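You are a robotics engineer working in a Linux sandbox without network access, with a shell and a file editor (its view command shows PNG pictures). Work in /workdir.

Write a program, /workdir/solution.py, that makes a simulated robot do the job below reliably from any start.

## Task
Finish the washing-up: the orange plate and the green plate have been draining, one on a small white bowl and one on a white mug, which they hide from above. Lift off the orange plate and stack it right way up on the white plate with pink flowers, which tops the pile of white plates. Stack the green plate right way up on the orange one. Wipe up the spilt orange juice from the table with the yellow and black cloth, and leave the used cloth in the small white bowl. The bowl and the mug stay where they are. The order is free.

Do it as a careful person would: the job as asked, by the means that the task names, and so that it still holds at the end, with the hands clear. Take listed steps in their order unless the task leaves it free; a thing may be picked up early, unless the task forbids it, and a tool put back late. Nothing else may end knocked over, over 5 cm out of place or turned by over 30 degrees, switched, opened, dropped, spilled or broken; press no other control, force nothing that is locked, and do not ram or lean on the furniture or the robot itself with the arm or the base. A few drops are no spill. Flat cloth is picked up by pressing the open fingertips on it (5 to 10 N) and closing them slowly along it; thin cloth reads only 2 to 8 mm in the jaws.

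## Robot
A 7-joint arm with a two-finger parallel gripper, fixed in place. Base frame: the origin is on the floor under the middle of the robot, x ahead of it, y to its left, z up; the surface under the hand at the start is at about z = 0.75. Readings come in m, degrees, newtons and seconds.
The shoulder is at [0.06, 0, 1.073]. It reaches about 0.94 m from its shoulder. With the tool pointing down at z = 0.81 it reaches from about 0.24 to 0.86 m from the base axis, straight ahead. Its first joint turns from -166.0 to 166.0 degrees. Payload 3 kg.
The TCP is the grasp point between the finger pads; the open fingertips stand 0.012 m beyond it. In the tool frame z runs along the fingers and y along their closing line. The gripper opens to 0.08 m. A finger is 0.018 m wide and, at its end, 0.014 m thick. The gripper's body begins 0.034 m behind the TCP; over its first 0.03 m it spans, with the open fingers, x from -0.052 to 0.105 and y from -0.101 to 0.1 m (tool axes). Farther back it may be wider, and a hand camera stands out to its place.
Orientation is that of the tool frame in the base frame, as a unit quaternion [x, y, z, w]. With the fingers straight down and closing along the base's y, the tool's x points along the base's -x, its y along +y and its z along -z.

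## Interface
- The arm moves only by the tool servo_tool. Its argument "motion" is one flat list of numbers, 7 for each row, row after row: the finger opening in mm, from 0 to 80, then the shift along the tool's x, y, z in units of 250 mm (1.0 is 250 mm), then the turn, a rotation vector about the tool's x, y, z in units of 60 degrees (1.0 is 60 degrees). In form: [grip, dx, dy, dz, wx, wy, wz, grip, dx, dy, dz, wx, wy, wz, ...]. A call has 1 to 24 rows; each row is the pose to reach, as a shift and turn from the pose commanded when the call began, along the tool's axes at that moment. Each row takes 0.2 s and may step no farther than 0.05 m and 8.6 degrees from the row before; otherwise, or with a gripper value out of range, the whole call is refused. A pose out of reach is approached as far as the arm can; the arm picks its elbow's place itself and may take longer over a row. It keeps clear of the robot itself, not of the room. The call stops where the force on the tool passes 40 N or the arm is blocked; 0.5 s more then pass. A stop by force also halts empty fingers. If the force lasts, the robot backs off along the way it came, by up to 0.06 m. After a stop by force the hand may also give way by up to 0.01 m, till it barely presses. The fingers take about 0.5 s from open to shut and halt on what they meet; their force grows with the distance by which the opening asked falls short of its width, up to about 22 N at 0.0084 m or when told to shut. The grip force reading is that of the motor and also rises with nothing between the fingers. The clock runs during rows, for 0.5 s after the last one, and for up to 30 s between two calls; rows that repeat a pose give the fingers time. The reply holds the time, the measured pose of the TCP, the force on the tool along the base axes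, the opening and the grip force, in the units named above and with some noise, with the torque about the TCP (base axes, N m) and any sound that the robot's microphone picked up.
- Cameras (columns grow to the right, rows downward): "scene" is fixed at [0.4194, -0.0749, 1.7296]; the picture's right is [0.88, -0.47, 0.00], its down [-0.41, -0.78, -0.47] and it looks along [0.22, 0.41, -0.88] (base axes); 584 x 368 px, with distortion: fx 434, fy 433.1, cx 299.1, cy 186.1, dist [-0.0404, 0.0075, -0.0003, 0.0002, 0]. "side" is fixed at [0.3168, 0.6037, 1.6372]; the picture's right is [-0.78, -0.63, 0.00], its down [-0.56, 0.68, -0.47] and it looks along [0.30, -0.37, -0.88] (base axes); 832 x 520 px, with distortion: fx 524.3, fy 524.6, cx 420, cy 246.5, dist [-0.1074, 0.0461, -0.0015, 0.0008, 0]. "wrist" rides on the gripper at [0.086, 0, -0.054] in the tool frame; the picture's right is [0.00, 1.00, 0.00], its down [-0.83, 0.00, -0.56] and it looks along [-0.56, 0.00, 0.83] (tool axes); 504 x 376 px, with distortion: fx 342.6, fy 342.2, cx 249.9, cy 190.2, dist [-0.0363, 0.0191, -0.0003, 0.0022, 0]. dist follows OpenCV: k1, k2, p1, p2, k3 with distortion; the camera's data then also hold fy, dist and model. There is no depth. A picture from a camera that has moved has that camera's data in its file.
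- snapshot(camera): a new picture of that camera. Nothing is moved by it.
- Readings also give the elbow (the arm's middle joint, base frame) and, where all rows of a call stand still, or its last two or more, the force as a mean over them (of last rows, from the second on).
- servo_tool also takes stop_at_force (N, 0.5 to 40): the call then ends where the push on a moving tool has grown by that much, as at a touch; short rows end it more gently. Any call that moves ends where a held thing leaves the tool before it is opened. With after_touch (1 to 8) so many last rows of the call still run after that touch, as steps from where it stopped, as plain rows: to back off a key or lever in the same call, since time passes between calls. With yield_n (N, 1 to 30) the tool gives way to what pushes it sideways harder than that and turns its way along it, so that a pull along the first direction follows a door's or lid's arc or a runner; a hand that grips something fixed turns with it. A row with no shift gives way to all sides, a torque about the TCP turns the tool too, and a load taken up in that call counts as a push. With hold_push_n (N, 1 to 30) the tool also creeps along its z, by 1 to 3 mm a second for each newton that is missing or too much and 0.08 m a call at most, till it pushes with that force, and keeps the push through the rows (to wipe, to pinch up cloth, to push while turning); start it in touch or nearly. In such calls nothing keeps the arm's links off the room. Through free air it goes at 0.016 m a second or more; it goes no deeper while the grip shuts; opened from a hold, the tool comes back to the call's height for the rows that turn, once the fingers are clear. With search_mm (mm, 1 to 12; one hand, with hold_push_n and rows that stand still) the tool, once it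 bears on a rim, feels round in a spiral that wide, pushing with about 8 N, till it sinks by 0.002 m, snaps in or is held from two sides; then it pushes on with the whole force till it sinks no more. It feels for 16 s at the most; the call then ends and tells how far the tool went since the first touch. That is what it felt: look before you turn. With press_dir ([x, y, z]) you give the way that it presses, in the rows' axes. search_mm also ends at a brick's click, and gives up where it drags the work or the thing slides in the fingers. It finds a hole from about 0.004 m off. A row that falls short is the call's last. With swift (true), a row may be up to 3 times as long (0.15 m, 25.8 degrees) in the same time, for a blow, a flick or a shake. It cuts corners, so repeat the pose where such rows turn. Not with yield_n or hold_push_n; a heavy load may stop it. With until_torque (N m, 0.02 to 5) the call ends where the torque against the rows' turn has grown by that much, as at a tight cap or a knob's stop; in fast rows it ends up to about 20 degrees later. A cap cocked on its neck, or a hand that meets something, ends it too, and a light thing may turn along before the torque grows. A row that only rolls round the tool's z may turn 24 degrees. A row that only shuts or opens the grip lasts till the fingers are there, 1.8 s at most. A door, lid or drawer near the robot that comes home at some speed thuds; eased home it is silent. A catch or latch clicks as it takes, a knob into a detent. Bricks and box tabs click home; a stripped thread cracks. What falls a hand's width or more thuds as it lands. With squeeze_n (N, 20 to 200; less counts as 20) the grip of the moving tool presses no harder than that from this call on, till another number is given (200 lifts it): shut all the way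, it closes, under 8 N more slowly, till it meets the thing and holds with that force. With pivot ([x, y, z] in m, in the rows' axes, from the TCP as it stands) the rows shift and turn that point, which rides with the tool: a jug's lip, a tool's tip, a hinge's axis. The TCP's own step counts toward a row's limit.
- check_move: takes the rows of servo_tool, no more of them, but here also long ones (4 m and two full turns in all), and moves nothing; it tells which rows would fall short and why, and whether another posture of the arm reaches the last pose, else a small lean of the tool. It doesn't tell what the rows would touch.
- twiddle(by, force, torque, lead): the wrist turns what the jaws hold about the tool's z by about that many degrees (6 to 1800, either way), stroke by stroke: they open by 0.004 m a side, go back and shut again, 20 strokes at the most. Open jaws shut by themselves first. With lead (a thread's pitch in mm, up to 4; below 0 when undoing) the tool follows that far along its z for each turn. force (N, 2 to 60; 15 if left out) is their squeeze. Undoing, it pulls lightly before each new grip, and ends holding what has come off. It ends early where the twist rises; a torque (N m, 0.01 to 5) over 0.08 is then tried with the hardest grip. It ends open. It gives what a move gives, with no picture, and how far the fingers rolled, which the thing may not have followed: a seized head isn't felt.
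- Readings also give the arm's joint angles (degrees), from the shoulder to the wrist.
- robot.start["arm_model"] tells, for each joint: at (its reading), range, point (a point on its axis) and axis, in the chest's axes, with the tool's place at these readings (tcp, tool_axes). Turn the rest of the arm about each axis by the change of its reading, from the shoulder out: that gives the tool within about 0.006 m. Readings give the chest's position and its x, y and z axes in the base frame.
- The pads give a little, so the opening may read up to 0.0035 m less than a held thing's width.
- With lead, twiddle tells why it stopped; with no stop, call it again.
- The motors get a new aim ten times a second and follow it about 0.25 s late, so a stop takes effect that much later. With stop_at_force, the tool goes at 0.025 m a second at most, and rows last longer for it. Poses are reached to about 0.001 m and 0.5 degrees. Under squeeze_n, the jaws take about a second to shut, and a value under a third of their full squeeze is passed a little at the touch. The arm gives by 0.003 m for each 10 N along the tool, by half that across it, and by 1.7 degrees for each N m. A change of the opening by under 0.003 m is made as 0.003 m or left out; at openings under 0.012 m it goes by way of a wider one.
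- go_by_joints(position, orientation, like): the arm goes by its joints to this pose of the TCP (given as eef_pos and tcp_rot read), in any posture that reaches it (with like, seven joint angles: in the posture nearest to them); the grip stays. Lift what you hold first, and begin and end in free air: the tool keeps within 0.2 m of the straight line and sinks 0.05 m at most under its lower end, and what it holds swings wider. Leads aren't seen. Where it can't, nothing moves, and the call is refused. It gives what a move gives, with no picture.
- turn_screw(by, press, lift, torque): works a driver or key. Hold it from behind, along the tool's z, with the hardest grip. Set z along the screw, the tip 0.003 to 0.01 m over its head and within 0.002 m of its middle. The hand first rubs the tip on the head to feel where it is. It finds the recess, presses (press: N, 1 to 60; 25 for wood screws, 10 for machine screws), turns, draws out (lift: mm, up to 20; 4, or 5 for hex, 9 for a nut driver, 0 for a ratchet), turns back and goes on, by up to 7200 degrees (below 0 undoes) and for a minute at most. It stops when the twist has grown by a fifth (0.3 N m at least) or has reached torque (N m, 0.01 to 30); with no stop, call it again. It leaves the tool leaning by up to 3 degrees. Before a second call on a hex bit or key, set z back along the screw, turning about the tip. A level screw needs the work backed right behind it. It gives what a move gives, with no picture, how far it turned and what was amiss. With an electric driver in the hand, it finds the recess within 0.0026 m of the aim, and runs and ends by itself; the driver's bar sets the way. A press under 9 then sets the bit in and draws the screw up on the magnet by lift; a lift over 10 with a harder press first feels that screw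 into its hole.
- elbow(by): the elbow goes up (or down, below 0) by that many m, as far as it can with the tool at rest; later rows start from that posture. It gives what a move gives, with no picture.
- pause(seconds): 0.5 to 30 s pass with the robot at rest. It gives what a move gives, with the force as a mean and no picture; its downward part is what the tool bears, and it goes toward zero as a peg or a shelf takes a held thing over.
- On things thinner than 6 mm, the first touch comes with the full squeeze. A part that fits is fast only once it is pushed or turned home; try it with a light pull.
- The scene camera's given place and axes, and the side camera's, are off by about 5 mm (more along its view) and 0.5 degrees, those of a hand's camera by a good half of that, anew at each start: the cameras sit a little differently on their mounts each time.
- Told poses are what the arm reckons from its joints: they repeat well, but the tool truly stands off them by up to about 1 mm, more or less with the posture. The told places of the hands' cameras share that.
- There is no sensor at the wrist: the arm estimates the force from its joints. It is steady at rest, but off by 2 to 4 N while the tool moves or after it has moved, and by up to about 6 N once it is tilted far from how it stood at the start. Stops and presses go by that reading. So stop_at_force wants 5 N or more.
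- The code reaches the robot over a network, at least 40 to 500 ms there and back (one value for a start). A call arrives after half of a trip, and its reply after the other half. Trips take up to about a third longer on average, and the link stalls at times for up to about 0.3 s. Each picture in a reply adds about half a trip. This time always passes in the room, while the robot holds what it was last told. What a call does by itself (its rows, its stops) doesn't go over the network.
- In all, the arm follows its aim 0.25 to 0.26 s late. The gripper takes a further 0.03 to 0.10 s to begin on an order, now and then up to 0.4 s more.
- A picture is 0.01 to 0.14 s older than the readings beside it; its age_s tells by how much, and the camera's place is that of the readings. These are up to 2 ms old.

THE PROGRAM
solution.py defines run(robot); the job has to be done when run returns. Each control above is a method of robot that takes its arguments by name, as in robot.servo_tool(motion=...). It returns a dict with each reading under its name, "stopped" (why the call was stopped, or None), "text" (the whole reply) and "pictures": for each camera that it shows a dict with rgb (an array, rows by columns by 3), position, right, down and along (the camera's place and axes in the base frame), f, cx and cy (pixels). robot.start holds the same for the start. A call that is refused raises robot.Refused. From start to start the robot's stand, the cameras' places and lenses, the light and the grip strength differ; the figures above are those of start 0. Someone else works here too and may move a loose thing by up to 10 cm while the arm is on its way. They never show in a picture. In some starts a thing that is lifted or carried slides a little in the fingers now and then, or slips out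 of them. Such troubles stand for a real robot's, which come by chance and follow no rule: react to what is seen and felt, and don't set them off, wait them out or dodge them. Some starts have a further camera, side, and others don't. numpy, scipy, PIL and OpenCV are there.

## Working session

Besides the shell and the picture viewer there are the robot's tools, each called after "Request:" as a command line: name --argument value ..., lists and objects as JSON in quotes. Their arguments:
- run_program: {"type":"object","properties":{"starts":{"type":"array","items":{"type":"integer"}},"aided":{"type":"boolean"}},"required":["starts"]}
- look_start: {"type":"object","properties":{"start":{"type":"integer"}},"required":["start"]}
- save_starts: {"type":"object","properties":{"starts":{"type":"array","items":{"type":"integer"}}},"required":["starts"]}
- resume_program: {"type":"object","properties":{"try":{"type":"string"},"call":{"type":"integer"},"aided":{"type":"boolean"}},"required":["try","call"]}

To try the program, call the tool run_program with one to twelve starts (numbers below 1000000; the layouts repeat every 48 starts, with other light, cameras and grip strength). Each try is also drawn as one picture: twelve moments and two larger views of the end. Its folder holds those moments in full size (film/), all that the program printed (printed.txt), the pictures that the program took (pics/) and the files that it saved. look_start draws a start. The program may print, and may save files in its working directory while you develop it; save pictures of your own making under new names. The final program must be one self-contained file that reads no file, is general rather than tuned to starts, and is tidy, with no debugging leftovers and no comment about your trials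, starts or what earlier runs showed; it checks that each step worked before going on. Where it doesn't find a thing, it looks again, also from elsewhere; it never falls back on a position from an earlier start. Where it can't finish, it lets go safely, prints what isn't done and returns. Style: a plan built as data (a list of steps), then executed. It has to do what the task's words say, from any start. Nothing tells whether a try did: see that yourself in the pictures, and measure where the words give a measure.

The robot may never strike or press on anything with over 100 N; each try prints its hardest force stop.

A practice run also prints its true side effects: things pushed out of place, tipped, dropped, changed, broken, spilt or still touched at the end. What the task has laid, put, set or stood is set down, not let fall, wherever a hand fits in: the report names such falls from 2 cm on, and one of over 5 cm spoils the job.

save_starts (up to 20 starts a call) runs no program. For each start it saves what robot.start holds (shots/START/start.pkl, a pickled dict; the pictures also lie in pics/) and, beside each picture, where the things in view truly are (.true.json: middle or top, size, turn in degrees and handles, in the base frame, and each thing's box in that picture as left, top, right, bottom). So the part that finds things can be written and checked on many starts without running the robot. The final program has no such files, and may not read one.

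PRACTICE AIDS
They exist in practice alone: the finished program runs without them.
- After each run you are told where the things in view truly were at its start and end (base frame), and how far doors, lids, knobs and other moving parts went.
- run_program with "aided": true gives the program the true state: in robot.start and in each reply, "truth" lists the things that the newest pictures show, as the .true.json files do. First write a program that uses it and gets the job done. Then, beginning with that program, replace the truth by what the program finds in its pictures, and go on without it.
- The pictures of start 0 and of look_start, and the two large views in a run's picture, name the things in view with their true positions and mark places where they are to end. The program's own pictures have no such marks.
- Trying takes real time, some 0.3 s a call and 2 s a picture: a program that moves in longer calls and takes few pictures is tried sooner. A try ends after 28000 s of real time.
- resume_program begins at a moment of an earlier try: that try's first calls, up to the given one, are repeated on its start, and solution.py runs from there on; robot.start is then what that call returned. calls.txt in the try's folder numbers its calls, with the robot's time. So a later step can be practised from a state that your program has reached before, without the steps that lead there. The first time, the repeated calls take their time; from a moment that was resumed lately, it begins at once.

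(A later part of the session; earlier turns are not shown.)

```bash
cd /workdir; cat src/b_eyes.py
```

```text
# ---------------------------------------------------------------------------------- the things

def channels(rgb):
    return np.moveaxis(np.asarray(rgb, np.float32) + 6, -1, 0)


def orange_tone(rgb):
    r, g, b = channels(rgb)
    return np.log(np.maximum(r - 0.25 * g - 0.3 * b, 0) + 15)


def green_tone(rgb):
    r, g, b = channels(rgb)
    return 2 * np.log(g / np.maximum(r, 1.3 * b)) + 0.3 * np.log(g)


def white_tone(rgb):
    return np.log(channels(rgb).min(axis=0) + 10)


def is_orange(rgb):
    r, g, b = channels(rgb)
    return (r > np.minimum(1.22 * g, 250)) & (g > b) & (r > 1.25 * b) & (r > 60)


def is_green(rgb):
    r, g, b = channels(rgb)
    return (g > 1.05 * r) & (g > 1.35 * b) & (g > 35)


def is_white(rgb):
    c = channels(rgb)
    return (c.min(axis=0) > 0.62 * c.max(axis=0)) & (c.max(axis=0) > 50)


@dataclass(frozen=True)
class Kind:
    """A sort of round thing: its shape and how its rim stands out in a picture."""
    name: str
    radius: float
    height: float
    tone: Callable = white_tone         # high on the thing, low around it
    colour: Callable = is_white
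    slope: float = 0.0                  # of a plate's rim
    seat: float = 0.0                   # rim above the rim that bears it, when stacked
    flowers: float = 0.0                # radius of the ring of flowers that marks it
    raised: float = 0.1                 # how far above the table its foot may stand
    support: float = 0.5                # share of its rim that has to show
    drift: float = 0.0                  # how far it slides on from the fingers as they let go


ORANGE = Kind("orange plate", 0.1105, 0.0335, orange_tone, is_orange, slope=16.5, seat=0.010, drift=-0.003)
GREEN = Kind("green plate", 0.098, 0.033, green_tone, is_green, slope=29.0, seat=0.007, drift=0.005)
FLOWERED = Kind("flowered plate", 0.095, 0.035, slope=20.0, flowers=0.0728)
BOWL = Kind("white bowl", 0.0745, 0.0665, raised=0.0, support=0.65)
LIP = 0.0012                            # half the thickness of a rim
FLOWER_DEPTH = 0.008                    # the flowers lie this far below their plate's rim


@dataclass(eq=False)
class Disc:
    """The rim of a round thing; pose holds its middle and the x and y of its normal."""
    kind: Kind
    pose: np.ndarray
    spread: np.ndarray = field(default_factory=lambda: np.array([0.03, 0.03, 0.03, 0.1, 0.1]))

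    def __post_init__(self):
        self.pose = np.array(self.pose, float)
        self.guess = self.pose.copy()

    @property
    def centre(self):
        return self.pose[:3].copy()

    @property
    def normal(self):
        return unit(np.array([*self.pose[3:], 1.0]))

    @property
    def tilt(self):
        return np.degrees(np.arccos(self.normal[2]))

    def inward(self, azimuth):
        """The direction in the rim's plane that points along this azimuth."""
        flat = heading(azimuth)
        return unit(flat - UP * (flat[:2] @ self.pose[3:]))

    def ring(self, angles, radius, sunk=0.0):
        n, a = self.normal, self.inward(0)
        b = np.array([n[1] * a[2] - n[2] * a[1], n[2] * a[0] - n[0] * a[2], n[0] * a[1] - n[1] * a[0]])
        return self.pose[:3] - sunk * n + radius * (np.outer(np.cos(angles), a) + np.outer(np.sin(angles), b))


@dataclass
class Patch:
    """A flat blob on or near the table."""
    centre: np.ndarray
    radius: float
    area: float


# -------------------------------------------------------------------------------------- seeing

class Grid:
    """A map seen from above: rows run along x, columns along y."""

    def __init__(self, middle=(0.65, 0.0), half=(0.5, 0.85), cell=0.003):
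        self.cell = cell
        self.x, self.y = np.meshgrid(*(np.arange(m - h, m + h, cell) for m, h in zip(middle, half)),
                                     indexing="ij")

    @classmethod
    def around(cls, point, half, cell=0.002):
        return cls(point[:2], (half, half), cell)

    def points(self, z):
        return np.stack([self.x, self.y, np.full_like(self.x, z)], -1)

    def place(self, row, column, z):
        return np.array([self.x[0, 0] + row * self.cell, self.y[0, 0] + column * self.cell, z])

    def distance(self, point):
        return np.hypot(self.x - point[0], self.y - point[1])

    def brush(self, width):
        size = 2 * int(width / self.cell / 2) + 1
        return cv2.getStructuringElement(cv2.MORPH_ELLIPSE, (size, size))

    def blur(self, image, sigma):
        return cv2.GaussianBlur(np.asarray(image, np.float32), (0, 0), sigma / self.cell)

    def opened(self, mask, width):
        return cv2.morphologyEx(mask.astype(np.uint8), cv2.MORPH_OPEN, self.brush(width)) > 0

    def closed(self, mask, width):
        return cv2.morphologyEx(mask.astype(np.uint8), cv2.MORPH_CLOSE, self.brush(width)) > 0

    def grown(self, mask, width):
        return cv2.dilate(mask.astype(np.uint8), self.brush(2 * width)) > 0

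    def blobs(self, mask, least, most):
        """The mask's connected parts with an area between least and most, largest first."""
        count, labels, stats, _ = cv2.connectedComponentsWithStats(mask.astype(np.uint8))
        area = stats[:, cv2.CC_STAT_AREA] * self.cell ** 2
        return [labels == k for k in sorted(range(1, count), key=lambda k: -area[k]) if least < area[k] < most]

    def patch(self, blob, z):
        centre = np.array([self.x[blob].mean(), self.y[blob].mean(), z])
        return Patch(centre, self.distance(centre)[blob].max(), blob.sum() * self.cell ** 2)


class View:
    """One picture.  mount is its camera's error (shift, turn), which Eyes estimates in place."""

    def __init__(self, camera, picture, mount):
        self.camera, self.mount = camera, mount
        self.rgb = np.asarray(picture["rgb"], np.float32)
        self.position = np.asarray(picture["position"], float)
        self.axes = np.column_stack([picture[k] for k in ("right", "down", "along")])
        self.focal = np.array([picture["f"], picture.get("fy", picture["f"])])
        self.middle = np.array([picture["cx"], picture["cy"]])
        self.dist = picture.get("dist", np.zeros(5))

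    def project(self, points):
        """Pixels of base-frame points; far outside the picture for those out of its view."""
        local = ((points - self.position) @ self.axes - self.mount[:3]) @ turn(self.mount[3:])
        depth = np.maximum(local[..., 2], 1e-3)
        x, y = np.clip(local[..., 0] / depth, -1.5, 1.5), np.clip(local[..., 1] / depth, -1.5, 1.5)
        k1, k2, p1, p2, k3 = self.dist
        r = np.minimum(x * x + y * y, 1.5)
        gain = 1 + r * (k1 + r * (k2 + r * k3))
        bent = np.stack([x * gain + 2 * p1 * x * y + p2 * (r + 2 * x * x),
                         y * gain + 2 * p2 * x * y + p1 * (r + 2 * y * y)], -1)
        return np.where(local[..., 2:] > 0.02, bent * self.focal + self.middle, -1e4)

    def scale(self, points):
        """Pixels per metre at these points."""
        return self.focal[0] / np.maximum((points - self.position) @ self.axes[:, 2], 0.02)

    def shows(self, pixels):
        height, width = self.rgb.shape[:2]
        u, v = pixels[..., 0], pixels[..., 1]
        inside = (u > 1) & (u < width - 2) & (v > 1) & (v < height - 2)
        if self.camera == "wrist":      # the fingers fill the bottom of the hand camera's picture
            inside &= v < self.middle[1] + 0.24 * self.focal[1]
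        return inside

    def sample(self, pixels):
        pixels = pixels.astype(np.float32)
        return cv2.remap(self.rgb, pixels[..., 0], pixels[..., 1], cv2.INTER_LINEAR,
                         borderMode=cv2.BORDER_REPLICATE)

    def flatten(self, grid, z):
        """The picture as a map of the plane at height z, and which cells of it are in view."""
        pixels = self.project(grid.points(z))
        return self.sample(pixels), self.shows(pixels)

    def hidden_by(self, discs, grid, z):
        """Cells of the plane at height z that lie behind one of the discs."""
        hidden = np.zeros(grid.x.shape, bool)
        for disc in discs:
            share = (self.position[2] - z) / max(self.position[2] - disc.centre[2], 0.01)
            behind = self.position + (disc.centre - self.position) * share
            hidden |= grid.distance(behind) < disc.kind.radius * share + 0.012
            hidden |= grid.distance(disc.centre) < disc.kind.radius * 0.7
        return hidden


@dataclass
class Sighting:
    """Points in one picture that lie on a disc's rim, or on its ring of flowers."""
    view: View
    disc: Disc
    angles: np.ndarray
    pixels: np.ndarray
    outward: np.ndarray
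    support: float                      # share of the ring that was found

    @staticmethod
    def outline(view, disc, angles):
        """Where the ring should show at these angles, and its outward normals in the picture."""
        kind = disc.kind
        shape = (kind.flowers, FLOWER_DEPTH) if kind.flowers else (kind.radius - LIP, 0.0)
        points = disc.ring(angles, *shape)
        pixels = view.project(points)
        along = view.project(disc.ring(angles + 0.01, *shape)) - pixels
        outward = np.column_stack([-along[:, 1], along[:, 0]]) / (np.hypot(*along.T)[:, None] + 1e-9)
        return pixels + outward * (0 if kind.flowers else LIP) * view.scale(points)[:, None], outward

    def misses(self):
        """Weighted distances from the ring; many points of one rim share their errors."""
        pixels, _ = self.outline(self.view, self.disc, self.angles)
        miss = ((pixels - self.pixels) * self.outward).sum(axis=1)
        noise = 0.3 + 0.0005 * self.view.scale(self.disc.pose[:3])
        miss = np.sign(miss) * np.sqrt(2 * np.log1p(0.5 * (miss / noise) ** 2))
        return miss * min(1.0, np.sqrt(14 / len(miss)))


def settle(sightings, mounts=None):
    """Fit the sighted discs, and the given cameras' mounts, to the pictures.  Returns the misfit."""
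    blocks = [(disc.pose, disc.guess, disc.spread) for disc in {s.disc: None for s in sightings}]
    for camera, mount in (mounts or {}).items():
        spread = np.array([0.005, 0.005, 0.008, 0.009, 0.009, 0.009]) * (0.6 if camera == "wrist" else 1)
        blocks.append((mount, 0.0, spread))
    cuts = np.cumsum([len(value) for value, _, _ in blocks])[:-1]

    def residuals(x):
        for (value, guess, spread), part in zip(blocks, np.split(x, cuts)):
            value[:] = guess + spread * part
        return np.concatenate([x] + [s.misses() for s in sightings])

    start = np.concatenate([(value - guess) / spread for value, guess, spread in blocks])
    fit = least_squares(residuals, start, method="lm", ftol=1e-4, xtol=1e-4)
    return float((residuals(fit.x) ** 2).sum())


def trace_rim(view, disc, reaches=(0.010, 0.005, 0.003)):
    """Pull the disc onto the rim that the picture shows near it; None if there is no such rim."""
    angles = np.linspace(0, 2 * np.pi, 96, endpoint=False)
    for reach in reaches:
        pixels, outward = Sighting.outline(view, disc, angles)
        span = max(2.5, reach * min(view.scale(disc.centre), 2000))
        steps = np.arange(-span - 3, span + 3.01, 0.5)
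        lines = pixels[:, None] + steps[None, :, None] * outward[:, None]
        rgb = ndimage.gaussian_filter1d(view.sample(lines), 1.6, axis=1)
        change = np.linalg.norm(np.gradient(rgb, axis=1), axis=2) / (rgb.mean(axis=2) + 60)
        falls = np.gradient(disc.kind.tone(rgb), axis=1) < 0
        own = np.roll(disc.kind.colour(rgb), 4, axis=1)
        score = (change * falls * own * np.exp(-0.5 * (steps / span) ** 2))[:, 6:-6]
        best, rows = score.argmax(axis=1) + 6, np.arange(len(angles))
        found = (score.max(axis=1) > 0.025) & view.shows(pixels)
        if found.sum() < 20:
            return None
        near = best[:, None] + np.arange(-3, 4)
        weight = np.linalg.norm(np.gradient(rgb, axis=1), axis=2)[rows[:, None], near] ** 2 + 1e-9
        edges = pixels + outward * ((weight * steps[near]).sum(axis=1) / weight.sum(axis=1))[:, None]
        sighting = Sighting(view, disc, angles[found], edges[found], outward[found], 0.0)
        settle([sighting])
    miss = ((Sighting.outline(view, disc, angles)[0] - edges) * outward).sum(axis=1)
    found &= abs(miss) < 0.6 + 0.0008 * view.scale(disc.centre)
    if found.sum() < 20:
        return None
    return Sighting(view, disc, angles[found], edges[found], outward[found], found.mean())


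def spot_rim(view, kind, grid):
    """Search the grid for a rim of this kind at each height where it could be."""
    span = np.arange(-round(kind.radius / grid.cell) - 4, round(kind.radius / grid.cell) + 5) * grid.cell
    dx, dy = np.meshgrid(span, span, indexing="ij")
    out = np.hypot(dx, dy) + 1e-9
    ring = np.exp(-0.5 * ((out - kind.radius) / 0.003) ** 2)
    ring /= ring.sum()
    inner = (out < 0.9 * kind.radius) / (out < 0.9 * kind.radius).sum()
    guesses = []
    for z in TABLE + kind.height + np.arange(0, kind.raised + 0.001, 0.02):
        rgb, shown = view.flatten(grid, z)
        gx, gy = np.gradient(grid.blur(kind.tone(rgb), 0.003), grid.cell)
        length = (np.hypot(gx, gy) + 15) / np.maximum(shown, 1e-6)
        score = -cv2.filter2D(gx / length, -1, ring * dx / out, borderType=cv2.BORDER_CONSTANT)
        score -= cv2.filter2D(gy / length, -1, ring * dy / out, borderType=cv2.BORDER_CONSTANT)
        score *= np.minimum(cv2.filter2D(kind.colour(rgb) * shown * 1.0, -1, inner) / 0.6, 1)
        guesses.append((score.max(), grid.place(*np.unravel_index(score.argmax(), score.shape), z)))
    score, centre = max(guesses, key=lambda guess: guess[0])
    if score < 0.17:
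        return None
    sighting = trace_rim(view, Disc(kind, [*centre, 0, 0]))
    return sighting if sighting and sighting.support > kind.support else None


def spot_flowers(view, kind, grid):
    """Search the grid for three pink flowers evenly spaced round a smooth white middle."""
    z = TABLE + kind.height + kind.raised / 3
    rgb, shown = view.flatten(grid, z)
    r, g, b = channels(rgb)
    pink = (np.minimum(r, 1.25 * b) - g) / (g + 60)
    pink = grid.blur(pink, 0.004) - grid.blur(pink, 0.012)
    white = grid.blur(is_white(rgb), 0.015)
    rough = grid.blur(abs(np.log(g / grid.blur(g, 0.005))), 0.01)
    peaks = np.argwhere((pink == ndimage.maximum_filter(pink, 9)) & (pink > 0.012) & (white > 0.55) & shown)
    peaks = peaks[np.argsort(-pink[tuple(peaks.T)])[:50]]
    if len(peaks) < 3:
        return None
    trios = np.array(list(combinations(peaks, 3)))
    sides = np.linalg.norm(trios - np.roll(trios, 1, axis=1), axis=2) * grid.cell
    middles = tuple(trios.mean(axis=1).astype(int).T)
    fits = (abs(sides.mean(axis=1) / kind.flowers / np.sqrt(3) - 1) < 0.17) & (np.ptp(sides, axis=1) < 0.018)
    fits &= (white[middles] > 0.9) & (rough[middles] < 0.025)
    strength = fits * pink[trios[..., 0], trios[..., 1]].min(axis=1)
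    if strength.max() < 0.02:
        return None
    places = []
    for peak in map(tuple, trios[strength.argmax()]):
        weight = np.maximum(pink - 0.4 * pink[peak], 0) * (grid.distance(grid.place(*peak, z)) < 0.012)
        places.append(grid.place(*ndimage.center_of_mass(weight), z))
    places = np.array(places)
    disc = Disc(kind, [*(places.mean(axis=0) + UP * FLOWER_DEPTH), 0, 0], np.array([0.03] * 3 + [0.015] * 2))
    angles = np.radians([azimuth_of(place - disc.centre) for place in places])
    outward = Sighting.outline(view, disc, angles)[1]
    sighting = Sighting(view, disc, angles, view.project(places), outward, 1.0)
    settle([sighting])
    return sighting


def table_shades(view, grid, z, discs):
    """A map's brightness, yellowness and lack of blue against the lit table top, and its usable cells."""
    rgb, shown = view.flatten(grid, z)
    shown &= ~view.hidden_by(discs, grid, z)
    r, g, b = np.log(channels(grid.blur(rgb, 0.002)))
    shades = np.stack([g, g - r, g - b])
    brown = shown & (r - g > 0.3) & (g - b > 0.1) & (g - b < 0.9)
    if brown.sum() < 200:
        return shades, np.zeros_like(shown)
    lit = brown & (r > np.percentile(r[brown], 70) - 0.25)
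    return shades - np.median(shades[:, lit], axis=1)[:, None, None], shown


def juice_map(view, grid, discs):
    """How much lighter and yellower than the table each cell is, and which show table or juice."""
    (bright, yellow, no_blue), shown = table_shades(view, grid, TABLE, discs)
    tone = cv2.morphologyEx(bright + 1.5 * yellow, cv2.MORPH_OPEN, grid.brush(0.016))
    shadow = bright < -0.3
    table = (yellow > -0.12) & (yellow < np.where(shadow, 0.38, 0.24)) & (shadow | (abs(no_blue) < 0.4))
    return tone, yellow, table & shown


def spot_spill(view, grid, discs):
    """The largest smooth, table-coloured blob that stands out from the table all round it."""
    tone, _, table = juice_map(view, grid, discs)
    light = np.log(channels(view.flatten(grid, TABLE)[0])[1])
    rough = abs(light - grid.blur(light, 0.004))
    found = []
    for level in np.arange(0.0, 0.6, 0.06):
        for blob in grid.blobs(grid.opened(tone > level, 0.03), 0.002, 0.03):
            margin = grid.grown(blob, 0.022) & ~grid.grown(blob, 0.008)
            contrast = np.percentile(tone[blob], 25) - np.percentile(tone[margin], 75)
            on_table = table[margin].mean() > 0.7 and table[blob].mean() > 0.33
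            if contrast > 0.14 and on_table and np.median(rough[blob]) < 0.035:
                found.append((min(contrast, 0.3) * blob.sum(), grid.patch(blob, TABLE)))
    return max(found, key=lambda pair: pair[0])[1] if found else None


def spot_remains(view, grid, discs, spill):
    """The share of a spill's place that the view shows, and the patch of juice that is left there."""
    tone, yellow, table = juice_map(view, grid, discs)
    place = grid.distance(spill.centre) < spill.radius + 0.01
    wet = grid.opened(place & table & (tone > 0.18) & (yellow > 0.05), 0.009)
    return table[place].mean(), grid.patch(wet, TABLE) if wet.any() else None


def yellow_map(view, grid, z, discs):
    (bright, yellow, no_blue), shown = table_shades(view, grid, z, discs)
    return shown & (yellow > np.where(bright < -0.3, 0.42, 0.3)) & (yellow < 0.75) & (no_blue > 0.45)


def spot_cloth(view, grid, discs, z=TABLE + 0.025):
    yellow = grid.opened(yellow_map(view, grid, z, discs), 0.008)
    dark = channels(view.flatten(grid, z)[0]).max(axis=0) < 90
    for blob in grid.blobs(grid.closed(yellow, 0.03), 0.0015, 0.06):
        hem = grid.grown(blob, 0.012) & ~yellow
        if dark[hem].mean() > 0.25:
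            return grid.patch(ndimage.binary_fill_holes(blob), z)
    return None


def spot_overhang(view, bowl):
    """The areas of yellow cloth within a bowl's rim and of any cloth round it."""
    grid, z = Grid.around(bowl.centre, 0.3, 0.003), bowl.centre[2] - 0.01
    rgb, shown = view.flatten(grid, z)
    r, g, b = channels(grid.blur(rgb, 0.002))
    yellow = yellow_map(view, grid, z, ())
    black = shown & (r < 1.15 * b) & (g < 1.2 * b) & (b < 0.5 * np.percentile(b, 99))
    distance = grid.distance(bowl.centre) - bowl.kind.radius
    outside = grid.opened((yellow | black) & (distance > 0.005) & (distance < 0.07), 0.012)
    return (yellow & (distance < 0)).sum() * grid.cell ** 2, outside.sum() * grid.cell ** 2


class Eyes:
    """Takes pictures and keeps all sightings, so that the cameras correct each other's mounts."""

    def __init__(self, robot):
        self.robot = robot
        self.mounts = {camera: np.zeros(6) for camera in robot.start["pictures"]}
        self.sightings = []
        self.misfit = 0.0
        self.discs = {}

    def look(self):
        return [View(camera, self.robot.snapshot(camera=camera)["pictures"][camera], mount)
                for camera, mount in self.mounts.items()]

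    def find(self, kind, views):
        """The disc of this kind as the views show it now, or None."""
        spot = spot_flowers if kind.flowers else spot_rim
        known = self.discs.get(kind)
        seen = []
        if known and not kind.flowers:
            seen = [trace_rim(view, Disc(kind, known.pose)) for view in views]
            seen = [s for s in seen if s and s.support > 0.6]
        for grid in ([Grid.around(known.centre, 0.25, 0.003)] if known else []) + [Grid()]:
            seen = seen or [s for s in (spot(view, kind, grid) for view in views) if s]
        return self.record(seen) if seen else None

    def record(self, seen):
        """Take in simultaneous sightings of one thing, as a new disc if it has moved."""
        lead = max(seen, key=lambda s: s.support + (s.view.camera == "wrist"))
        seen = [s for s in seen if apart(s.disc.centre, lead.disc.centre) < 0.05]
        fresh, known = lead.disc, self.discs.get(lead.disc.kind)
        choices = [known, fresh] if known and apart(known.centre, fresh.centre) < 0.04 else [fresh]
        values = list(self.mounts.values()) + [s.disc.pose for s in self.sightings] + [c.pose for c in choices]
        before = [value.copy() for value in values]
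        for disc in choices:
            for sighting in seen:
                sighting.disc = disc
            misfit = settle(self.sightings + seen, self.mounts)
            if misfit - self.misfit < 15 + 14 * len(seen):
                self.sightings, self.misfit = self.sightings + seen, misfit
                break
            for value, old in zip(values, before):
                value[:] = old
        self.discs[disc.kind] = disc
        return disc

    def patch(self, spot, views):
        """The largest patch that spot finds, unless one fixed camera alone sees it against the hand's."""
        found = [(spot(view, Grid(), self.discs.values()), view) for view in views]
        wrist = next(view for view in views if view.camera == "wrist")
        for patch in sorted((patch for patch, _ in found if patch), key=lambda patch: -patch.area):
            same = [(p, view) for p, view in found if p and apart(p.centre, patch.centre) < 0.04]
            if len(same) > 1 or same[0][1] is wrist or not wrist.shows(wrist.project(patch.centre)):
                whole = [p for p, _ in same if p.area > 0.75 * patch.area]
                return Patch(np.mean([p.centre for p in whole], axis=0), patch.radius, patch.area)
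        return None

    def follow(self, guess, views):
        """Refine a disc whose place is nearly known, without keeping the sightings."""
        seen = [trace_rim(view, Disc(guess.kind, guess.pose, guess.spread), (0.016, 0.008, 0.004, 0.003))
                for view in views]
        seen = [s for s in seen if s and s.support > 0.3]
        if not seen:
            return None
        disc = Disc(guess.kind, guess.pose, guess.spread)
        disc.pose[:] = max(seen, key=lambda s: s.support).disc.pose
        for sighting in seen:
            sighting.disc = disc
        settle(seen)
        return disc
```

```bash
cd /workdir; cat src/c_arm.py; cat src/e_plan.py
```

```text
# -------------------------------------------------------------------------------------- moving

@dataclass(frozen=True)
class Pose:
    """A place of the tool; the columns of axes are the tool's x, y and z."""
    position: np.ndarray
    axes: np.ndarray

    def at(self, local):
        return self.position + np.asarray(local) @ self.axes.T

    def local(self, point):
        return (point - self.position) @ self.axes

    def moved(self, shift):
        return Pose(self.position + shift, self.axes)

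    def back(self, distance):
        return self.moved(-distance * self.axes[:, 2])

    def raised_to(self, z):
        return self.moved(UP * max(z - self.position[2], 0.0))

    def turn_to(self, other):
        return Rotation.from_matrix(self.axes.T @ other.axes).as_rotvec()

    def towards(self, other, share):
        return Pose(self.position + share * (other.position - self.position),
                    self.axes @ turn(share * self.turn_to(other)))

    def gap_to(self, other):
        """Distance and angle to another pose."""
        return np.linalg.norm(other.position - self.position), np.degrees(np.linalg.norm(self.turn_to(other)))


def edge_on(ahead, pitch, normal=UP):
    """Tool axes with the fingers pitched down from ahead, one above the other."""
    cos, sin = np.cos(np.radians(pitch)), np.sin(np.radians(pitch))
    y, z = ahead * sin + normal * cos, ahead * cos - normal * sin
    return np.column_stack([np.cross(y, z), y, z])


def overhead(point, lean=0.0, twist=0.0):
    """Tool axes for working at a point from above, with the fingers leaning away from the robot."""
    return edge_on(heading(azimuth_of(point)), 90 - lean) @ turn(UP * np.radians(twist - 90))


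def placed(axes, local, point):
    """The pose with these axes that puts a point of the tool frame on a point of the room."""
    return Pose(point - axes @ local, axes)


HAND = np.array([(x, y, z) for x in (-0.035, 0.035) for y in (-0.101, -0.05, 0.05, 0.101) for z in (-0.034, -0.09)]
                + [(0.105, y, z) for y in (-0.045, 0.045) for z in (-0.034, -0.09)]
                + [(x, y, -0.17) for x in (-0.045, 0.045) for y in (-0.045, 0.045)])
FINGER_TIPS = np.array([(0.0, y, 0.012) for y in (-0.03, 0.03)])


def clearance(points, obstacles, floor=TABLE):
    """The least distance from the points to the floor and to upright cylinders (top middle, radius)."""
    gaps = [points[:, 2] - floor]
    for top, radius in obstacles:
        gaps.append(np.maximum(np.linalg.norm(points[:, :2] - top[:2], axis=1) - radius, points[:, 2] - top[2]))
    return float(np.min(gaps))


class Arm:
    """Moves the tool and keeps the newest readings."""

    def __init__(self, robot):
        self.robot, self.reading = robot, robot.start
        self.model = {key: np.array(robot.start["arm_model"][key], float)
                      for key in ("at", "range", "point", "axis", "tcp", "tool_axes")}
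        self.opening = OPEN

    @property
    def pose(self):
        return Pose(np.array(self.reading["eef_pos"]), Rotation.from_quat(self.reading["tcp_rot"]).as_matrix())

    @property
    def holding(self):
        return self.opening == 0 and self.reading["finger_gap"] > 0.0012

    def chain(self, joints):
        """The tool's pose at these joint angles, and its Jacobian."""
        spin, shift = np.array(self.reading["chest axes"]).T, np.array(self.reading["chest position"])
        points, axes = [], []
        for point, axis, angle in zip(self.model["point"], self.model["axis"], joints - self.model["at"]):
            points.append(spin @ point + shift)
            axes.append(spin @ axis)
            spin = spin @ turn(axis * np.radians(angle))
            shift = points[-1] - spin @ point
        tool = Pose(spin @ self.model["tcp"] + shift, spin @ self.model["tool_axes"].T)
        return tool, np.hstack([np.cross(axes, tool.position - points), 0.3 * np.array(axes)]).T

    def posture(self, pose):
        """Joint angles that reach the pose with the elbow up and room to spare, or None."""
        low, high = self.model["range"].T + np.array([[8.0], [-8.0]])
        low[3] = 40
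        bearing = azimuth_of(pose.position)
        easy = np.array([bearing, 20, 0, 110, 0, 60, wrap(bearing - azimuth_of(-pose.axes[:, 0]) + 60) - 60])
        joints = easy.copy()
        for count in range(70):
            tool, jacobian = self.chain(joints)
            error = np.r_[pose.position - tool.position, 0.3 * tool.axes @ tool.turn_to(pose)]
            inverse = jacobian.T @ np.linalg.inv(jacobian @ jacobian.T + 1e-3 * np.eye(6))
            drift = np.radians(easy - joints) * [0, 0, 0.3, 0, 0.03, 0, 0] * (count < 40)
            change = np.degrees(drift + inverse @ (error - jacobian @ drift))
            joints = np.clip(joints + change / max(1, abs(change).max() / 15), low, high)
        return joints if np.linalg.norm(error) < 0.002 else None

    def first_reachable(self, poses, lift=0.0):
        for pose in poses:
            if all(self.posture(pose.moved(height * UP)) is not None for height in {0.0, lift}):
                return pose
        raise Trouble("the place is out of the arm's reach")

    def send(self, way, openings, **options):
        here = self.pose
        rows = [[opening * 1000, *(here.local(pose.position) / 0.25), *(np.degrees(here.turn_to(pose)) / 60)]
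                for pose, opening in zip(way, openings)]
        self.opening = openings[-1]
        self.reading = self.robot.servo_tool(motion=np.ravel(rows).tolist(), **options)
        return not self.reading["stopped"]

    def glide(self, *poses, opening=None, step=0.04, swing=7.0, **options):
        """Go straight through the poses.  False if a touch, a slip or the arm's reach ends it early."""
        way = [self.pose]
        for pose in poses:
            last = way[-1]
            count = int(max(last.gap_to(pose) / np.array([step, swing]))) + 1
            way += [last.towards(pose, k / count) for k in range(1, count + 1)]
        opening = self.opening if opening is None else opening
        parts = (way[k:k + 24] for k in range(1, len(way), 24))
        return all(self.send(part, [opening] * len(part), **options) for part in parts)

    def move(self, *poses, **options):
        """Like glide, for moves that have to arrive."""
        if not self.glide(*poses, **options):
            distance, angle = self.pose.gap_to(poses[-1])
            if distance > 0.006 or angle > 3:
                raise Trouble(f"a move ended early: {self.reading['stopped']}")

    def grip(self, opening, rows=3, gradual=False, **options):
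        openings = np.linspace(self.opening if gradual else opening, opening, rows + 1)[1:]
        self.send([self.pose] * rows, openings, **options)

    def rise(self):
        if self.pose.position[2] < FREE_AIR - 0.01:
            here = self.pose.raised_to(FREE_AIR)
            self.glide(here) or self.glide(here.moved(-0.08 * heading(azimuth_of(here.position))))

    def travel(self, pose):
        """Go through free air to a pose, in a good posture."""
        self.rise()
        above = pose.raised_to(FREE_AIR)
        middle = heading(azimuth_of(pose.position)) * 0.5 + UP * (FREE_AIR + 0.08)
        if not self.swing(above):
            self.swing(Pose(middle, above.axes)) or self.swing(Pose(middle, overhead(middle)))
            self.move(above)
        if above.gap_to(pose)[0] > 0:
            self.move(pose)

    def swing(self, pose):
        joints = self.posture(pose)
        if joints is None:
            return False
        try:
            self.reading = self.robot.go_by_joints(
                position=pose.position.tolist(), like=joints.tolist(),
                orientation=Rotation.from_matrix(pose.axes).as_quat().tolist())
        except self.robot.Refused:
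            return False
        return self.pose.gap_to(pose)[0] < 0.01


# ---------------------------------------------------------------------------------------- plan

@dataclass(frozen=True)
class Step:
    goal: str
    act: Callable
    check: Callable = None              # a step without one raises Trouble where it fails
    things: tuple = ()
    needs: tuple = ()                   # goals that have to be reached first
    attempts: int = 4


ORANGE_STACKED = "stack the orange plate on the flowered plate"
BOWL_FOUND = "find the white bowl"
SPILL_FOUND = "find the spilt juice"

PLAN = [
    Step(ORANGE_STACKED, Kitchen.stack, Kitchen.is_stacked, (ORANGE, FLOWERED)),
    Step("stack the green plate on the orange plate", Kitchen.stack, Kitchen.is_stacked, (GREEN, ORANGE),
         needs=(ORANGE_STACKED,)),
    Step(BOWL_FOUND, Kitchen.locate_disc, things=(BOWL,), attempts=2),
    Step(SPILL_FOUND, Kitchen.find_spill, attempts=2),
    Step("wipe up the juice with the cloth", Kitchen.wipe, Kitchen.is_dry, needs=(SPILL_FOUND,), attempts=5),
    Step("leave the cloth in the white bowl", Kitchen.stow_cloth, Kitchen.is_stowed,
         needs=(BOWL_FOUND, SPILL_FOUND)),
]


def carry_out(kitchen, step):
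    """Act until the step's check holds.  Returns None, or the reason why it doesn't."""
    reason = None
    for _ in range(step.attempts):
        try:
            step.act(kitchen, *step.things)
            if not step.check or step.check(kitchen, *step.things):
                return None
            reason = "it doesn't look done"
        except (Trouble, kitchen.arm.robot.Refused) as trouble:
            reason = str(trouble)
            kitchen.recover()
        print(f"Not yet ({step.goal}): {reason}.")
    return reason


def run(robot):
    kitchen = Kitchen(robot)
    kitchen.survey()
    failed = {}
    for step in PLAN:
        blocked = any(goal in failed for goal in step.needs)
        reason = "an earlier step isn't done" if blocked else carry_out(kitchen, step)
        if reason:
            failed[step.goal] = reason
    kitchen.let_go()
    for goal, reason in failed.items():
        print(f"Not done: {goal} ({reason}).")
    if not failed:
        print("The washing-up is finished.")
```

```bash
cd /workdir; cat src/d_kitchen.py
```

```text
# -------------------------------------------------------------------------------------- skills

LOOKOUTS = [np.array([x, y, TABLE]) for x in (0.55, 0.8) for y in (0.35, 0.0, -0.35)]
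LEANS = (0, 10, -10, 20, -20, 30, 40)
BITE = 0.012                            # how far the TCP goes in over a plate's edge
EDGE = np.array([0.0, 0.0, -BITE])      # a held plate's edge in the tool frame
DIP = 7.5                               # a plate is set down with its far side this much lower
CLOTH_DROP = 0.2                        # the cloth hangs less than this below the TCP


def sight_line(distance):
    """The point of the tool frame that the hand camera sees best, at this distance."""
    return np.array([0.116, 0.0, -0.054]) + distance * np.array([-0.56, 0.0, 0.83])


def around(first, step, count):
    """first, then values ever farther to both sides of it."""
    return sorted(first + step * np.arange(-count, count + 1), key=lambda value: abs(value - first))


@dataclass
class Hold:
    """A plate in the fingers: its rim's middle in the tool frame, and where it was taken from."""
    kind: Kind
    home: np.ndarray
    azimuth: float

    def __post_init__(self):
        slope = np.radians(self.kind.slope)
        self.middle = EDGE + self.kind.radius * np.array([0.0, np.sin(slope), np.cos(slope)])
        self.normal = np.array([0.0, np.cos(slope), -np.sin(slope)])

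    def pose(self, centre, azimuth, dip):
        return placed(edge_on(heading(azimuth), self.kind.slope + dip), self.middle, centre)

    def disc(self, pose):
        normal = pose.axes @ self.normal
        spread = np.array([0.012, 0.012, 0.004, 0.06, 0.06])
        return Disc(self.kind, [*pose.at(self.middle), *(normal[:2] / normal[2])], spread)

    def outline(self, pose):
        """Points on the hand, the plate's rim and its foot."""
        disc, angles = self.disc(pose), np.linspace(0, 2 * np.pi, 12, endpoint=False)
        return np.vstack([pose.at(HAND), disc.ring(angles, self.kind.radius),
                          disc.ring(angles, self.kind.radius / 2, self.kind.height)])

    def setting_down(self, rest, azimuth):
        """The pose just over the plate's place of rest, and the pose with the hand tipped up from there."""
        goal = rest + 0.010 * UP + (0.002 - self.kind.drift) * heading(azimuth)
        low = next(pose for pose in (self.pose(goal, azimuth, dip) for dip in np.arange(DIP, 90, 3))
                   if clearance(pose.at(HAND), []) > 0.004)
        return low, tipped(low.at(EDGE), azimuth, 70, 0.004)


def tipped(edge, azimuth, pitch, lift):
    """The pose of half open fingers whose lower pad bears this edge."""
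    return placed(edge_on(heading(azimuth), pitch), EDGE - [0, 0.0185, 0], edge + lift * UP)


def rim_grasp(plate, azimuth):
    """The pose that takes a plate by its rim, as flat as the hand's bulk above the table allows."""
    kind, ahead = plate.kind, plate.inward(azimuth)
    point = plate.centre - (kind.radius - BITE) * ahead
    point -= (0.0008 + BITE * np.tan(np.radians(kind.slope))) * plate.normal
    poses = (Pose(point, edge_on(ahead, pitch, plate.normal)) for pitch in np.arange(kind.slope + 1, 120, 1.5))
    return next(pose for pose in poses if pose.at(HAND)[:, 2].min() > TABLE + 0.007)


class Kitchen:
    """The skills that the plan is made of, and the checks that go with them."""

    def __init__(self, robot):
        self.arm, self.eyes = Arm(robot), Eyes(robot)
        self.stands = []                # what the plates were lifted off, as obstacles
        self.hold = None                # the plate in the fingers
        self.spill = None               # the juice as it was found
        self.wet = None                 # what is left of it

    # ---- looking

    def view(self, point, twist=0.0, distance=0.36):
        """Aim the hand camera at a point and take a picture with every camera."""
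        poses = (placed(overhead(point, lean, spin), sight_line(distance), point)
                 for spin in (twist, 0) for lean in LEANS)
        self.arm.travel(self.arm.first_reachable(poses))
        return self.eyes.look()

    def locate(self, name, detect, last=None):
        """Find a thing and see it from close by; detect(views) gives the thing or None."""
        thing = last or detect(self.eyes.look())
        lookouts = list(LOOKOUTS)
        for twist in (0, 0, 30, -30) * 3:
            if not thing and not lookouts:
                break
            aim = thing.centre if thing else lookouts.pop(0)
            thing = detect(self.view(aim, twist))
            if thing and apart(thing.centre, aim) < 0.08:
                return thing
        raise Trouble(f"the {name} is nowhere to be seen")

    def locate_disc(self, kind):
        return self.locate(kind.name, lambda views: self.eyes.find(kind, views), self.eyes.discs.get(kind))

    def obstacles(self, *but):
        """The known things on the table as upright cylinders, without the given kinds."""
        things = [(disc.centre + UP * disc.kind.radius * np.sin(np.radians(disc.tilt)),
                   disc.kind.radius + (0.035 if disc.kind.flowers else 0.0))
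                  for kind, disc in self.eyes.discs.items() if kind not in but]
        return things + self.stands

    def survey(self):
        views = self.eyes.look()
        for kind in (ORANGE, GREEN, FLOWERED):
            self.eyes.find(kind, views)

    # ---- plates

    def stack(self, kind, base_kind):
        known = self.eyes.discs
        covered = kind in known and base_kind in known and \
            apart(known[kind].centre, known[base_kind].centre) < kind.radius + base_kind.radius - 0.02
        base = known[base_kind] if covered else self.locate_disc(base_kind)
        plate = self.locate_disc(kind)
        if apart(plate.centre, base.centre) < 0.06:
            self.nudge(plate, base)
            return
        self.take_plate(plate)
        base = self.eyes.find(base_kind, self.eyes.look()) or base
        self.put_plate(base.centre + kind.seat * UP, azimuth_of(base.centre) - 55)

    def is_stacked(self, kind, base_kind):
        plate, base = self.locate_disc(kind), self.eyes.discs[base_kind]
        above = plate.centre[2] - base.centre[2] - kind.seat
        return apart(plate.centre, base.centre) < 0.016 and abs(above) < 0.015 and plate.tilt < 9

    def grasp_azimuth(self, plate):
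        """A side from which the hand can get at the plate's rim, as near to crosswise as may be."""
        obstacles = self.obstacles(plate.kind)
        for room in (0.015, 0.002):
            for azimuth in around(azimuth_of(plate.centre) - 102, 8, 16):
                grasp = rim_grasp(plate, azimuth)
                poses = (grasp, grasp.back(0.05), grasp.back(0.08).raised_to(FREE_AIR))
                points = np.vstack([pose.at(HAND) for pose in poses[:2]] + [grasp.at(FINGER_TIPS)])
                if clearance(points, obstacles, floor=0.0) > room and \
                        all(self.arm.posture(pose) is not None for pose in poses):
                    return azimuth
        raise Trouble(f"there is no room to grasp the {plate.kind.name}")

    def take_plate(self, plate):
        arm, kind = self.arm, plate.kind
        azimuth, expected = self.grasp_azimuth(plate), plate.centre
        arm.travel(rim_grasp(plate, azimuth).back(0.08).raised_to(FREE_AIR))
        plate = self.eyes.find(kind, self.eyes.look())
        if not plate or apart(plate.centre, expected) > 0.02:
            raise Trouble(f"the {kind.name} has moved")
        grasp = rim_grasp(plate, azimuth)
        arm.move(grasp.back(0.05), opening=0.035)
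        seen = self.eyes.follow(Disc(kind, plate.pose, np.array([0.02, 0.02, 0.003, 0.02, 0.02])), self.eyes.look())
        if not seen or apart(seen.centre, plate.centre) > 0.008:
            raise Trouble(f"the {kind.name} has moved")
        if arm.glide(grasp, step=0.015, stop_at_force=12) or arm.pose.gap_to(grasp)[0] < 0.005:
            arm.grip(0)
        if not arm.holding:
            arm.grip(0.035)
            arm.move(grasp.back(0.05), step=0.015)
            raise Trouble(f"the fingers missed the {kind.name}")
        self.hold = Hold(kind, plate.centre, azimuth)
        del self.eyes.discs[kind]
        lifted = Pose(grasp.position + 0.06 * UP, edge_on(heading(azimuth), kind.slope + 2)).raised_to(TABLE + 0.135)
        self.carry(lifted, step=0.015)
        if plate.centre[2] - kind.height > TABLE + 0.03 and plate.tilt < 5:
            self.stands.append((plate.centre - 0.018 * UP, BOWL.radius))

    def carry(self, *poses, **options):
        arrived = self.arm.glide(*poses, **options)
        if not self.arm.holding:
            name, self.hold = self.hold.kind.name if self.hold else "cloth", None
            raise Trouble(f"the {name} isn't in the fingers")
        if not arrived and not {"stop_at_force", "hold_push_n"} & set(options):
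            self.arm.move(poses[-1], **options)

    def put_plate(self, rest, preferred):
        """Carry the held plate, no higher than need be, and set it down with its rim's middle at rest."""
        arm, hold = self.arm, self.hold
        azimuth = next((azimuth for azimuth in around(preferred, 5, 10)
                        if all(arm.posture(pose) is not None for pose in hold.setting_down(rest, azimuth))), None)
        if azimuth is None:
            raise Trouble(f"the place for the {hold.kind.name} is out of reach")
        start, first = arm.pose.at(hold.middle), azimuth_of(arm.pose.axes[:, 2])
        for height in rest[2] + np.arange(0.055, 0.2, 0.01):
            end = np.array([*rest[:2], height])
            way = [hold.pose(np.array([*(start + share * (end - start))[:2], max(start[2] + share * (height - start[2]), height)]),
                             first + share * wrap(azimuth - first), 2 + share * (DIP - 2))
                   for share in np.linspace(0, 1, 9)]
            if min(clearance(hold.outline(pose), self.obstacles()) for pose in way) > 0.015:
                break
        self.carry(*way, step=0.03, swing=5)
        seen = self.eyes.follow(hold.disc(arm.pose), self.eyes.look())
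        if seen:
            hold.middle = arm.pose.local(seen.centre)
        low, _ = hold.setting_down(rest, azimuth)
        self.carry(low.moved(0.02 * UP), step=0.015)
        for force in (6, 10):
            if arm.pose.gap_to(low)[0] > 0.005:
                self.carry(low, step=0.01, stop_at_force=force)
        self.release_plate(azimuth)
        self.eyes.discs[hold.kind] = Disc(hold.kind, [*rest, 0, 0])

    def release_plate(self, azimuth):
        """Open upward, tip the hand so that the edge slides off the lower finger, and draw back."""
        arm, held = self.arm, self.arm.pose
        self.hold = None
        for opening in (0.014, 0.026, 0.04):
            arm.glide(held.moved(held.axes[:, 1] * (opening - 0.003) / 2), opening=opening)
        pitch = np.degrees(np.arcsin(-held.axes[2, 2]))
        arm.glide(*(tipped(held.at(EDGE), azimuth, pitch + share * (76 - pitch), 0.004 * share)
                    for share in (1 / 3, 2 / 3, 1)), swing=6)
        arm.glide(arm.pose.moved(-0.02 * heading(azimuth)), step=0.003)
        arm.glide(arm.pose.moved(-0.01 * heading(azimuth) + 0.14 * UP), step=0.03)

    def nudge(self, plate, base):
        """Press the shut fingertips on a plate that lies off its base and slide it home."""
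        arm = self.arm
        shift = (base.centre - plate.centre) * [1, 1, 0]
        point = plate.centre + shift / 2 - 0.04 * heading(azimuth_of(plate.centre)) - 0.025 * UP
        press = arm.first_reachable(Pose(point, overhead(point, lean)) for lean in LEANS)
        arm.travel(press.moved(0.07 * UP))
        arm.grip(0)
        arm.glide(press, step=0.008, stop_at_force=5)
        arm.glide(arm.pose.moved(shift), step=0.003, hold_push_n=5)
        arm.move(arm.pose.moved(0.07 * UP))

    # ---- cloth

    def find_spill(self):
        self.spill = self.wet = self.locate("spilt juice", lambda views: self.eyes.patch(spot_spill, views))

    def working_pose(self, point, sweep=0.0):
        """Fingers down on a point, or a little short of one out of reach, with room to sweep round it."""
        obstacles = [(top, radius + sweep) for top, radius in self.obstacles()]
        poses = [Pose(point - short * heading(azimuth_of(point)), overhead(point, lean, twist))
                 for short in (0, 0.03, 0.06) for lean in (0, 10, 20, -10) for twist in around(0, 30, 6)]
        poses.sort(key=lambda pose: -min(round(clearance(pose.at(HAND), obstacles, floor=0.0), 2), 0.0))
        return self.arm.first_reachable(poses, lift=CLOTH_DROP)

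    def take_cloth(self):
        arm = self.arm
        cloth = self.locate("cloth", lambda views: self.eyes.patch(spot_cloth, views))
        point = np.array([*cloth.centre[:2], TABLE + 0.012])
        bowl = self.eyes.discs.get(BOWL)
        if bowl and apart(point, bowl.centre) < BOWL.radius + 0.04:
            point[2] = bowl.centre[2] - 0.026
        press = self.working_pose(point)
        arm.travel(press.raised_to(FREE_AIR))
        arm.move(press.moved(0.17 * UP), opening=OPEN)
        seen = self.eyes.patch(spot_cloth, self.eyes.look())
        if not seen or apart(seen.centre, cloth.centre) > 0.035:
            raise Trouble("the cloth has moved")
        arm.move(press.moved(0.05 * UP))
        arm.glide(press, step=0.005, stop_at_force=7)
        arm.grip(0, rows=10, gradual=True)
        arm.grip(0, rows=2)
        self.carry(press.moved(0.05 * UP), press.moved(CLOTH_DROP * UP), step=0.025)

    def wipe(self):
        arm = self.arm
        if not arm.holding:
            self.take_cloth()
        reach = float(np.clip(self.wet.radius - 0.01, 0.02, 0.06))
        press = self.working_pose(self.wet.centre + 0.014 * UP, reach)
        self.turn_over_to(press.moved(CLOTH_DROP * UP))
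        self.carry(press.moved(0.05 * UP), step=0.025)
        self.carry(press, step=0.005, stop_at_force=7)
        for radius in (0.55 * reach, reach):
            middle = press.raised_to(arm.pose.position[2])
            self.carry(*(middle.moved(radius * heading(angle)) for angle in range(0, 401, 20)), middle,
                       step=0.048, hold_push_n=7)
        self.carry(press.moved(CLOTH_DROP * UP), step=0.03)

    def turn_over_to(self, pose):
        """Carry the cloth to a pose, turning the wrist the way that its range allows."""
        here = self.arm.pose
        ends = [self.arm.reading["joint angles"], self.arm.posture(pose)]
        halfway = self.arm.chain(np.mean(ends, axis=0))[0].axes if ends[1] is not None else pose.axes
        self.carry(Pose((here.position + pose.position) / 2, halfway), pose, swing=8)

    def is_dry(self):
        """Step aside, so that the cloth hides nothing, and look for juice that is left."""
        axes, spill = self.arm.pose.axes, self.spill
        for side in (0.18, -0.18, 0.26, -0.26):
            pose = placed(axes, sight_line(0.4) + [0, side, 0], spill.centre)
            if self.arm.posture(pose) is None:
                continue
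            self.carry(pose)
            looks = [spot_remains(view, Grid(), self.eyes.discs.values(), spill) for view in self.eyes.look()]
            left = [patch for shown, patch in looks if shown > 0.7 and patch and patch.area > 0.06 * spill.area]
            if left:
                self.wet = max(left, key=lambda patch: patch.area)
                return False
            if any(shown > 0.9 for shown, _ in looks):
                return True
        return False

    def stow_cloth(self):
        arm = self.arm
        if not arm.holding:
            self.take_cloth()
        bowl = self.eyes.find(BOWL, self.eyes.look()) or self.eyes.discs[BOWL]
        low = Pose(bowl.centre - 0.02 * UP, arm.pose.axes)
        if any(arm.posture(low.moved(lift * UP)) is None for lift in (0, CLOTH_DROP + 0.02)):
            low = self.working_pose(low.position)
        self.carry(arm.pose.raised_to(low.position[2] + CLOTH_DROP + 0.02))
        self.turn_over_to(low.moved((CLOTH_DROP + 0.02) * UP))
        shares = np.linspace(0, 1, 22)
        self.carry(*(low.moved((0.15 - 0.11 * share) * UP + 0.03 * np.sin(np.pi * share) ** 0.5 * heading(540 * share))
                     for share in shares))
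        self.carry(low, step=0.005, stop_at_force=6)
        arm.grip(0.05, rows=4, gradual=True)
        arm.move(arm.pose.moved(0.06 * UP), step=0.012)

    def is_stowed(self):
        bowl = self.eyes.discs[BOWL]
        views = self.view(bowl.centre)
        bowl = self.eyes.find(BOWL, views) or bowl
        inside, outside = spot_overhang(next(view for view in views if view.camera == "wrist"), bowl)
        return inside > 0.0005 and outside < 0.002

    # ---- after trouble

    def recover(self):
        """Put a held plate back where it came from and take the hand up."""
        if self.hold and self.arm.holding:
            self.put_plate(self.hold.home, self.hold.azimuth)
        self.arm.rise()

    def let_go(self):
        """Lay down whatever is still in the fingers and take the hand clear."""
        self.recover()
        if self.arm.holding:
            pose = self.arm.pose
            self.arm.glide(pose.moved((TABLE + 0.04 - pose.position[2]) * UP), stop_at_force=6)
            self.arm.grip(OPEN)
            self.arm.rise()
```

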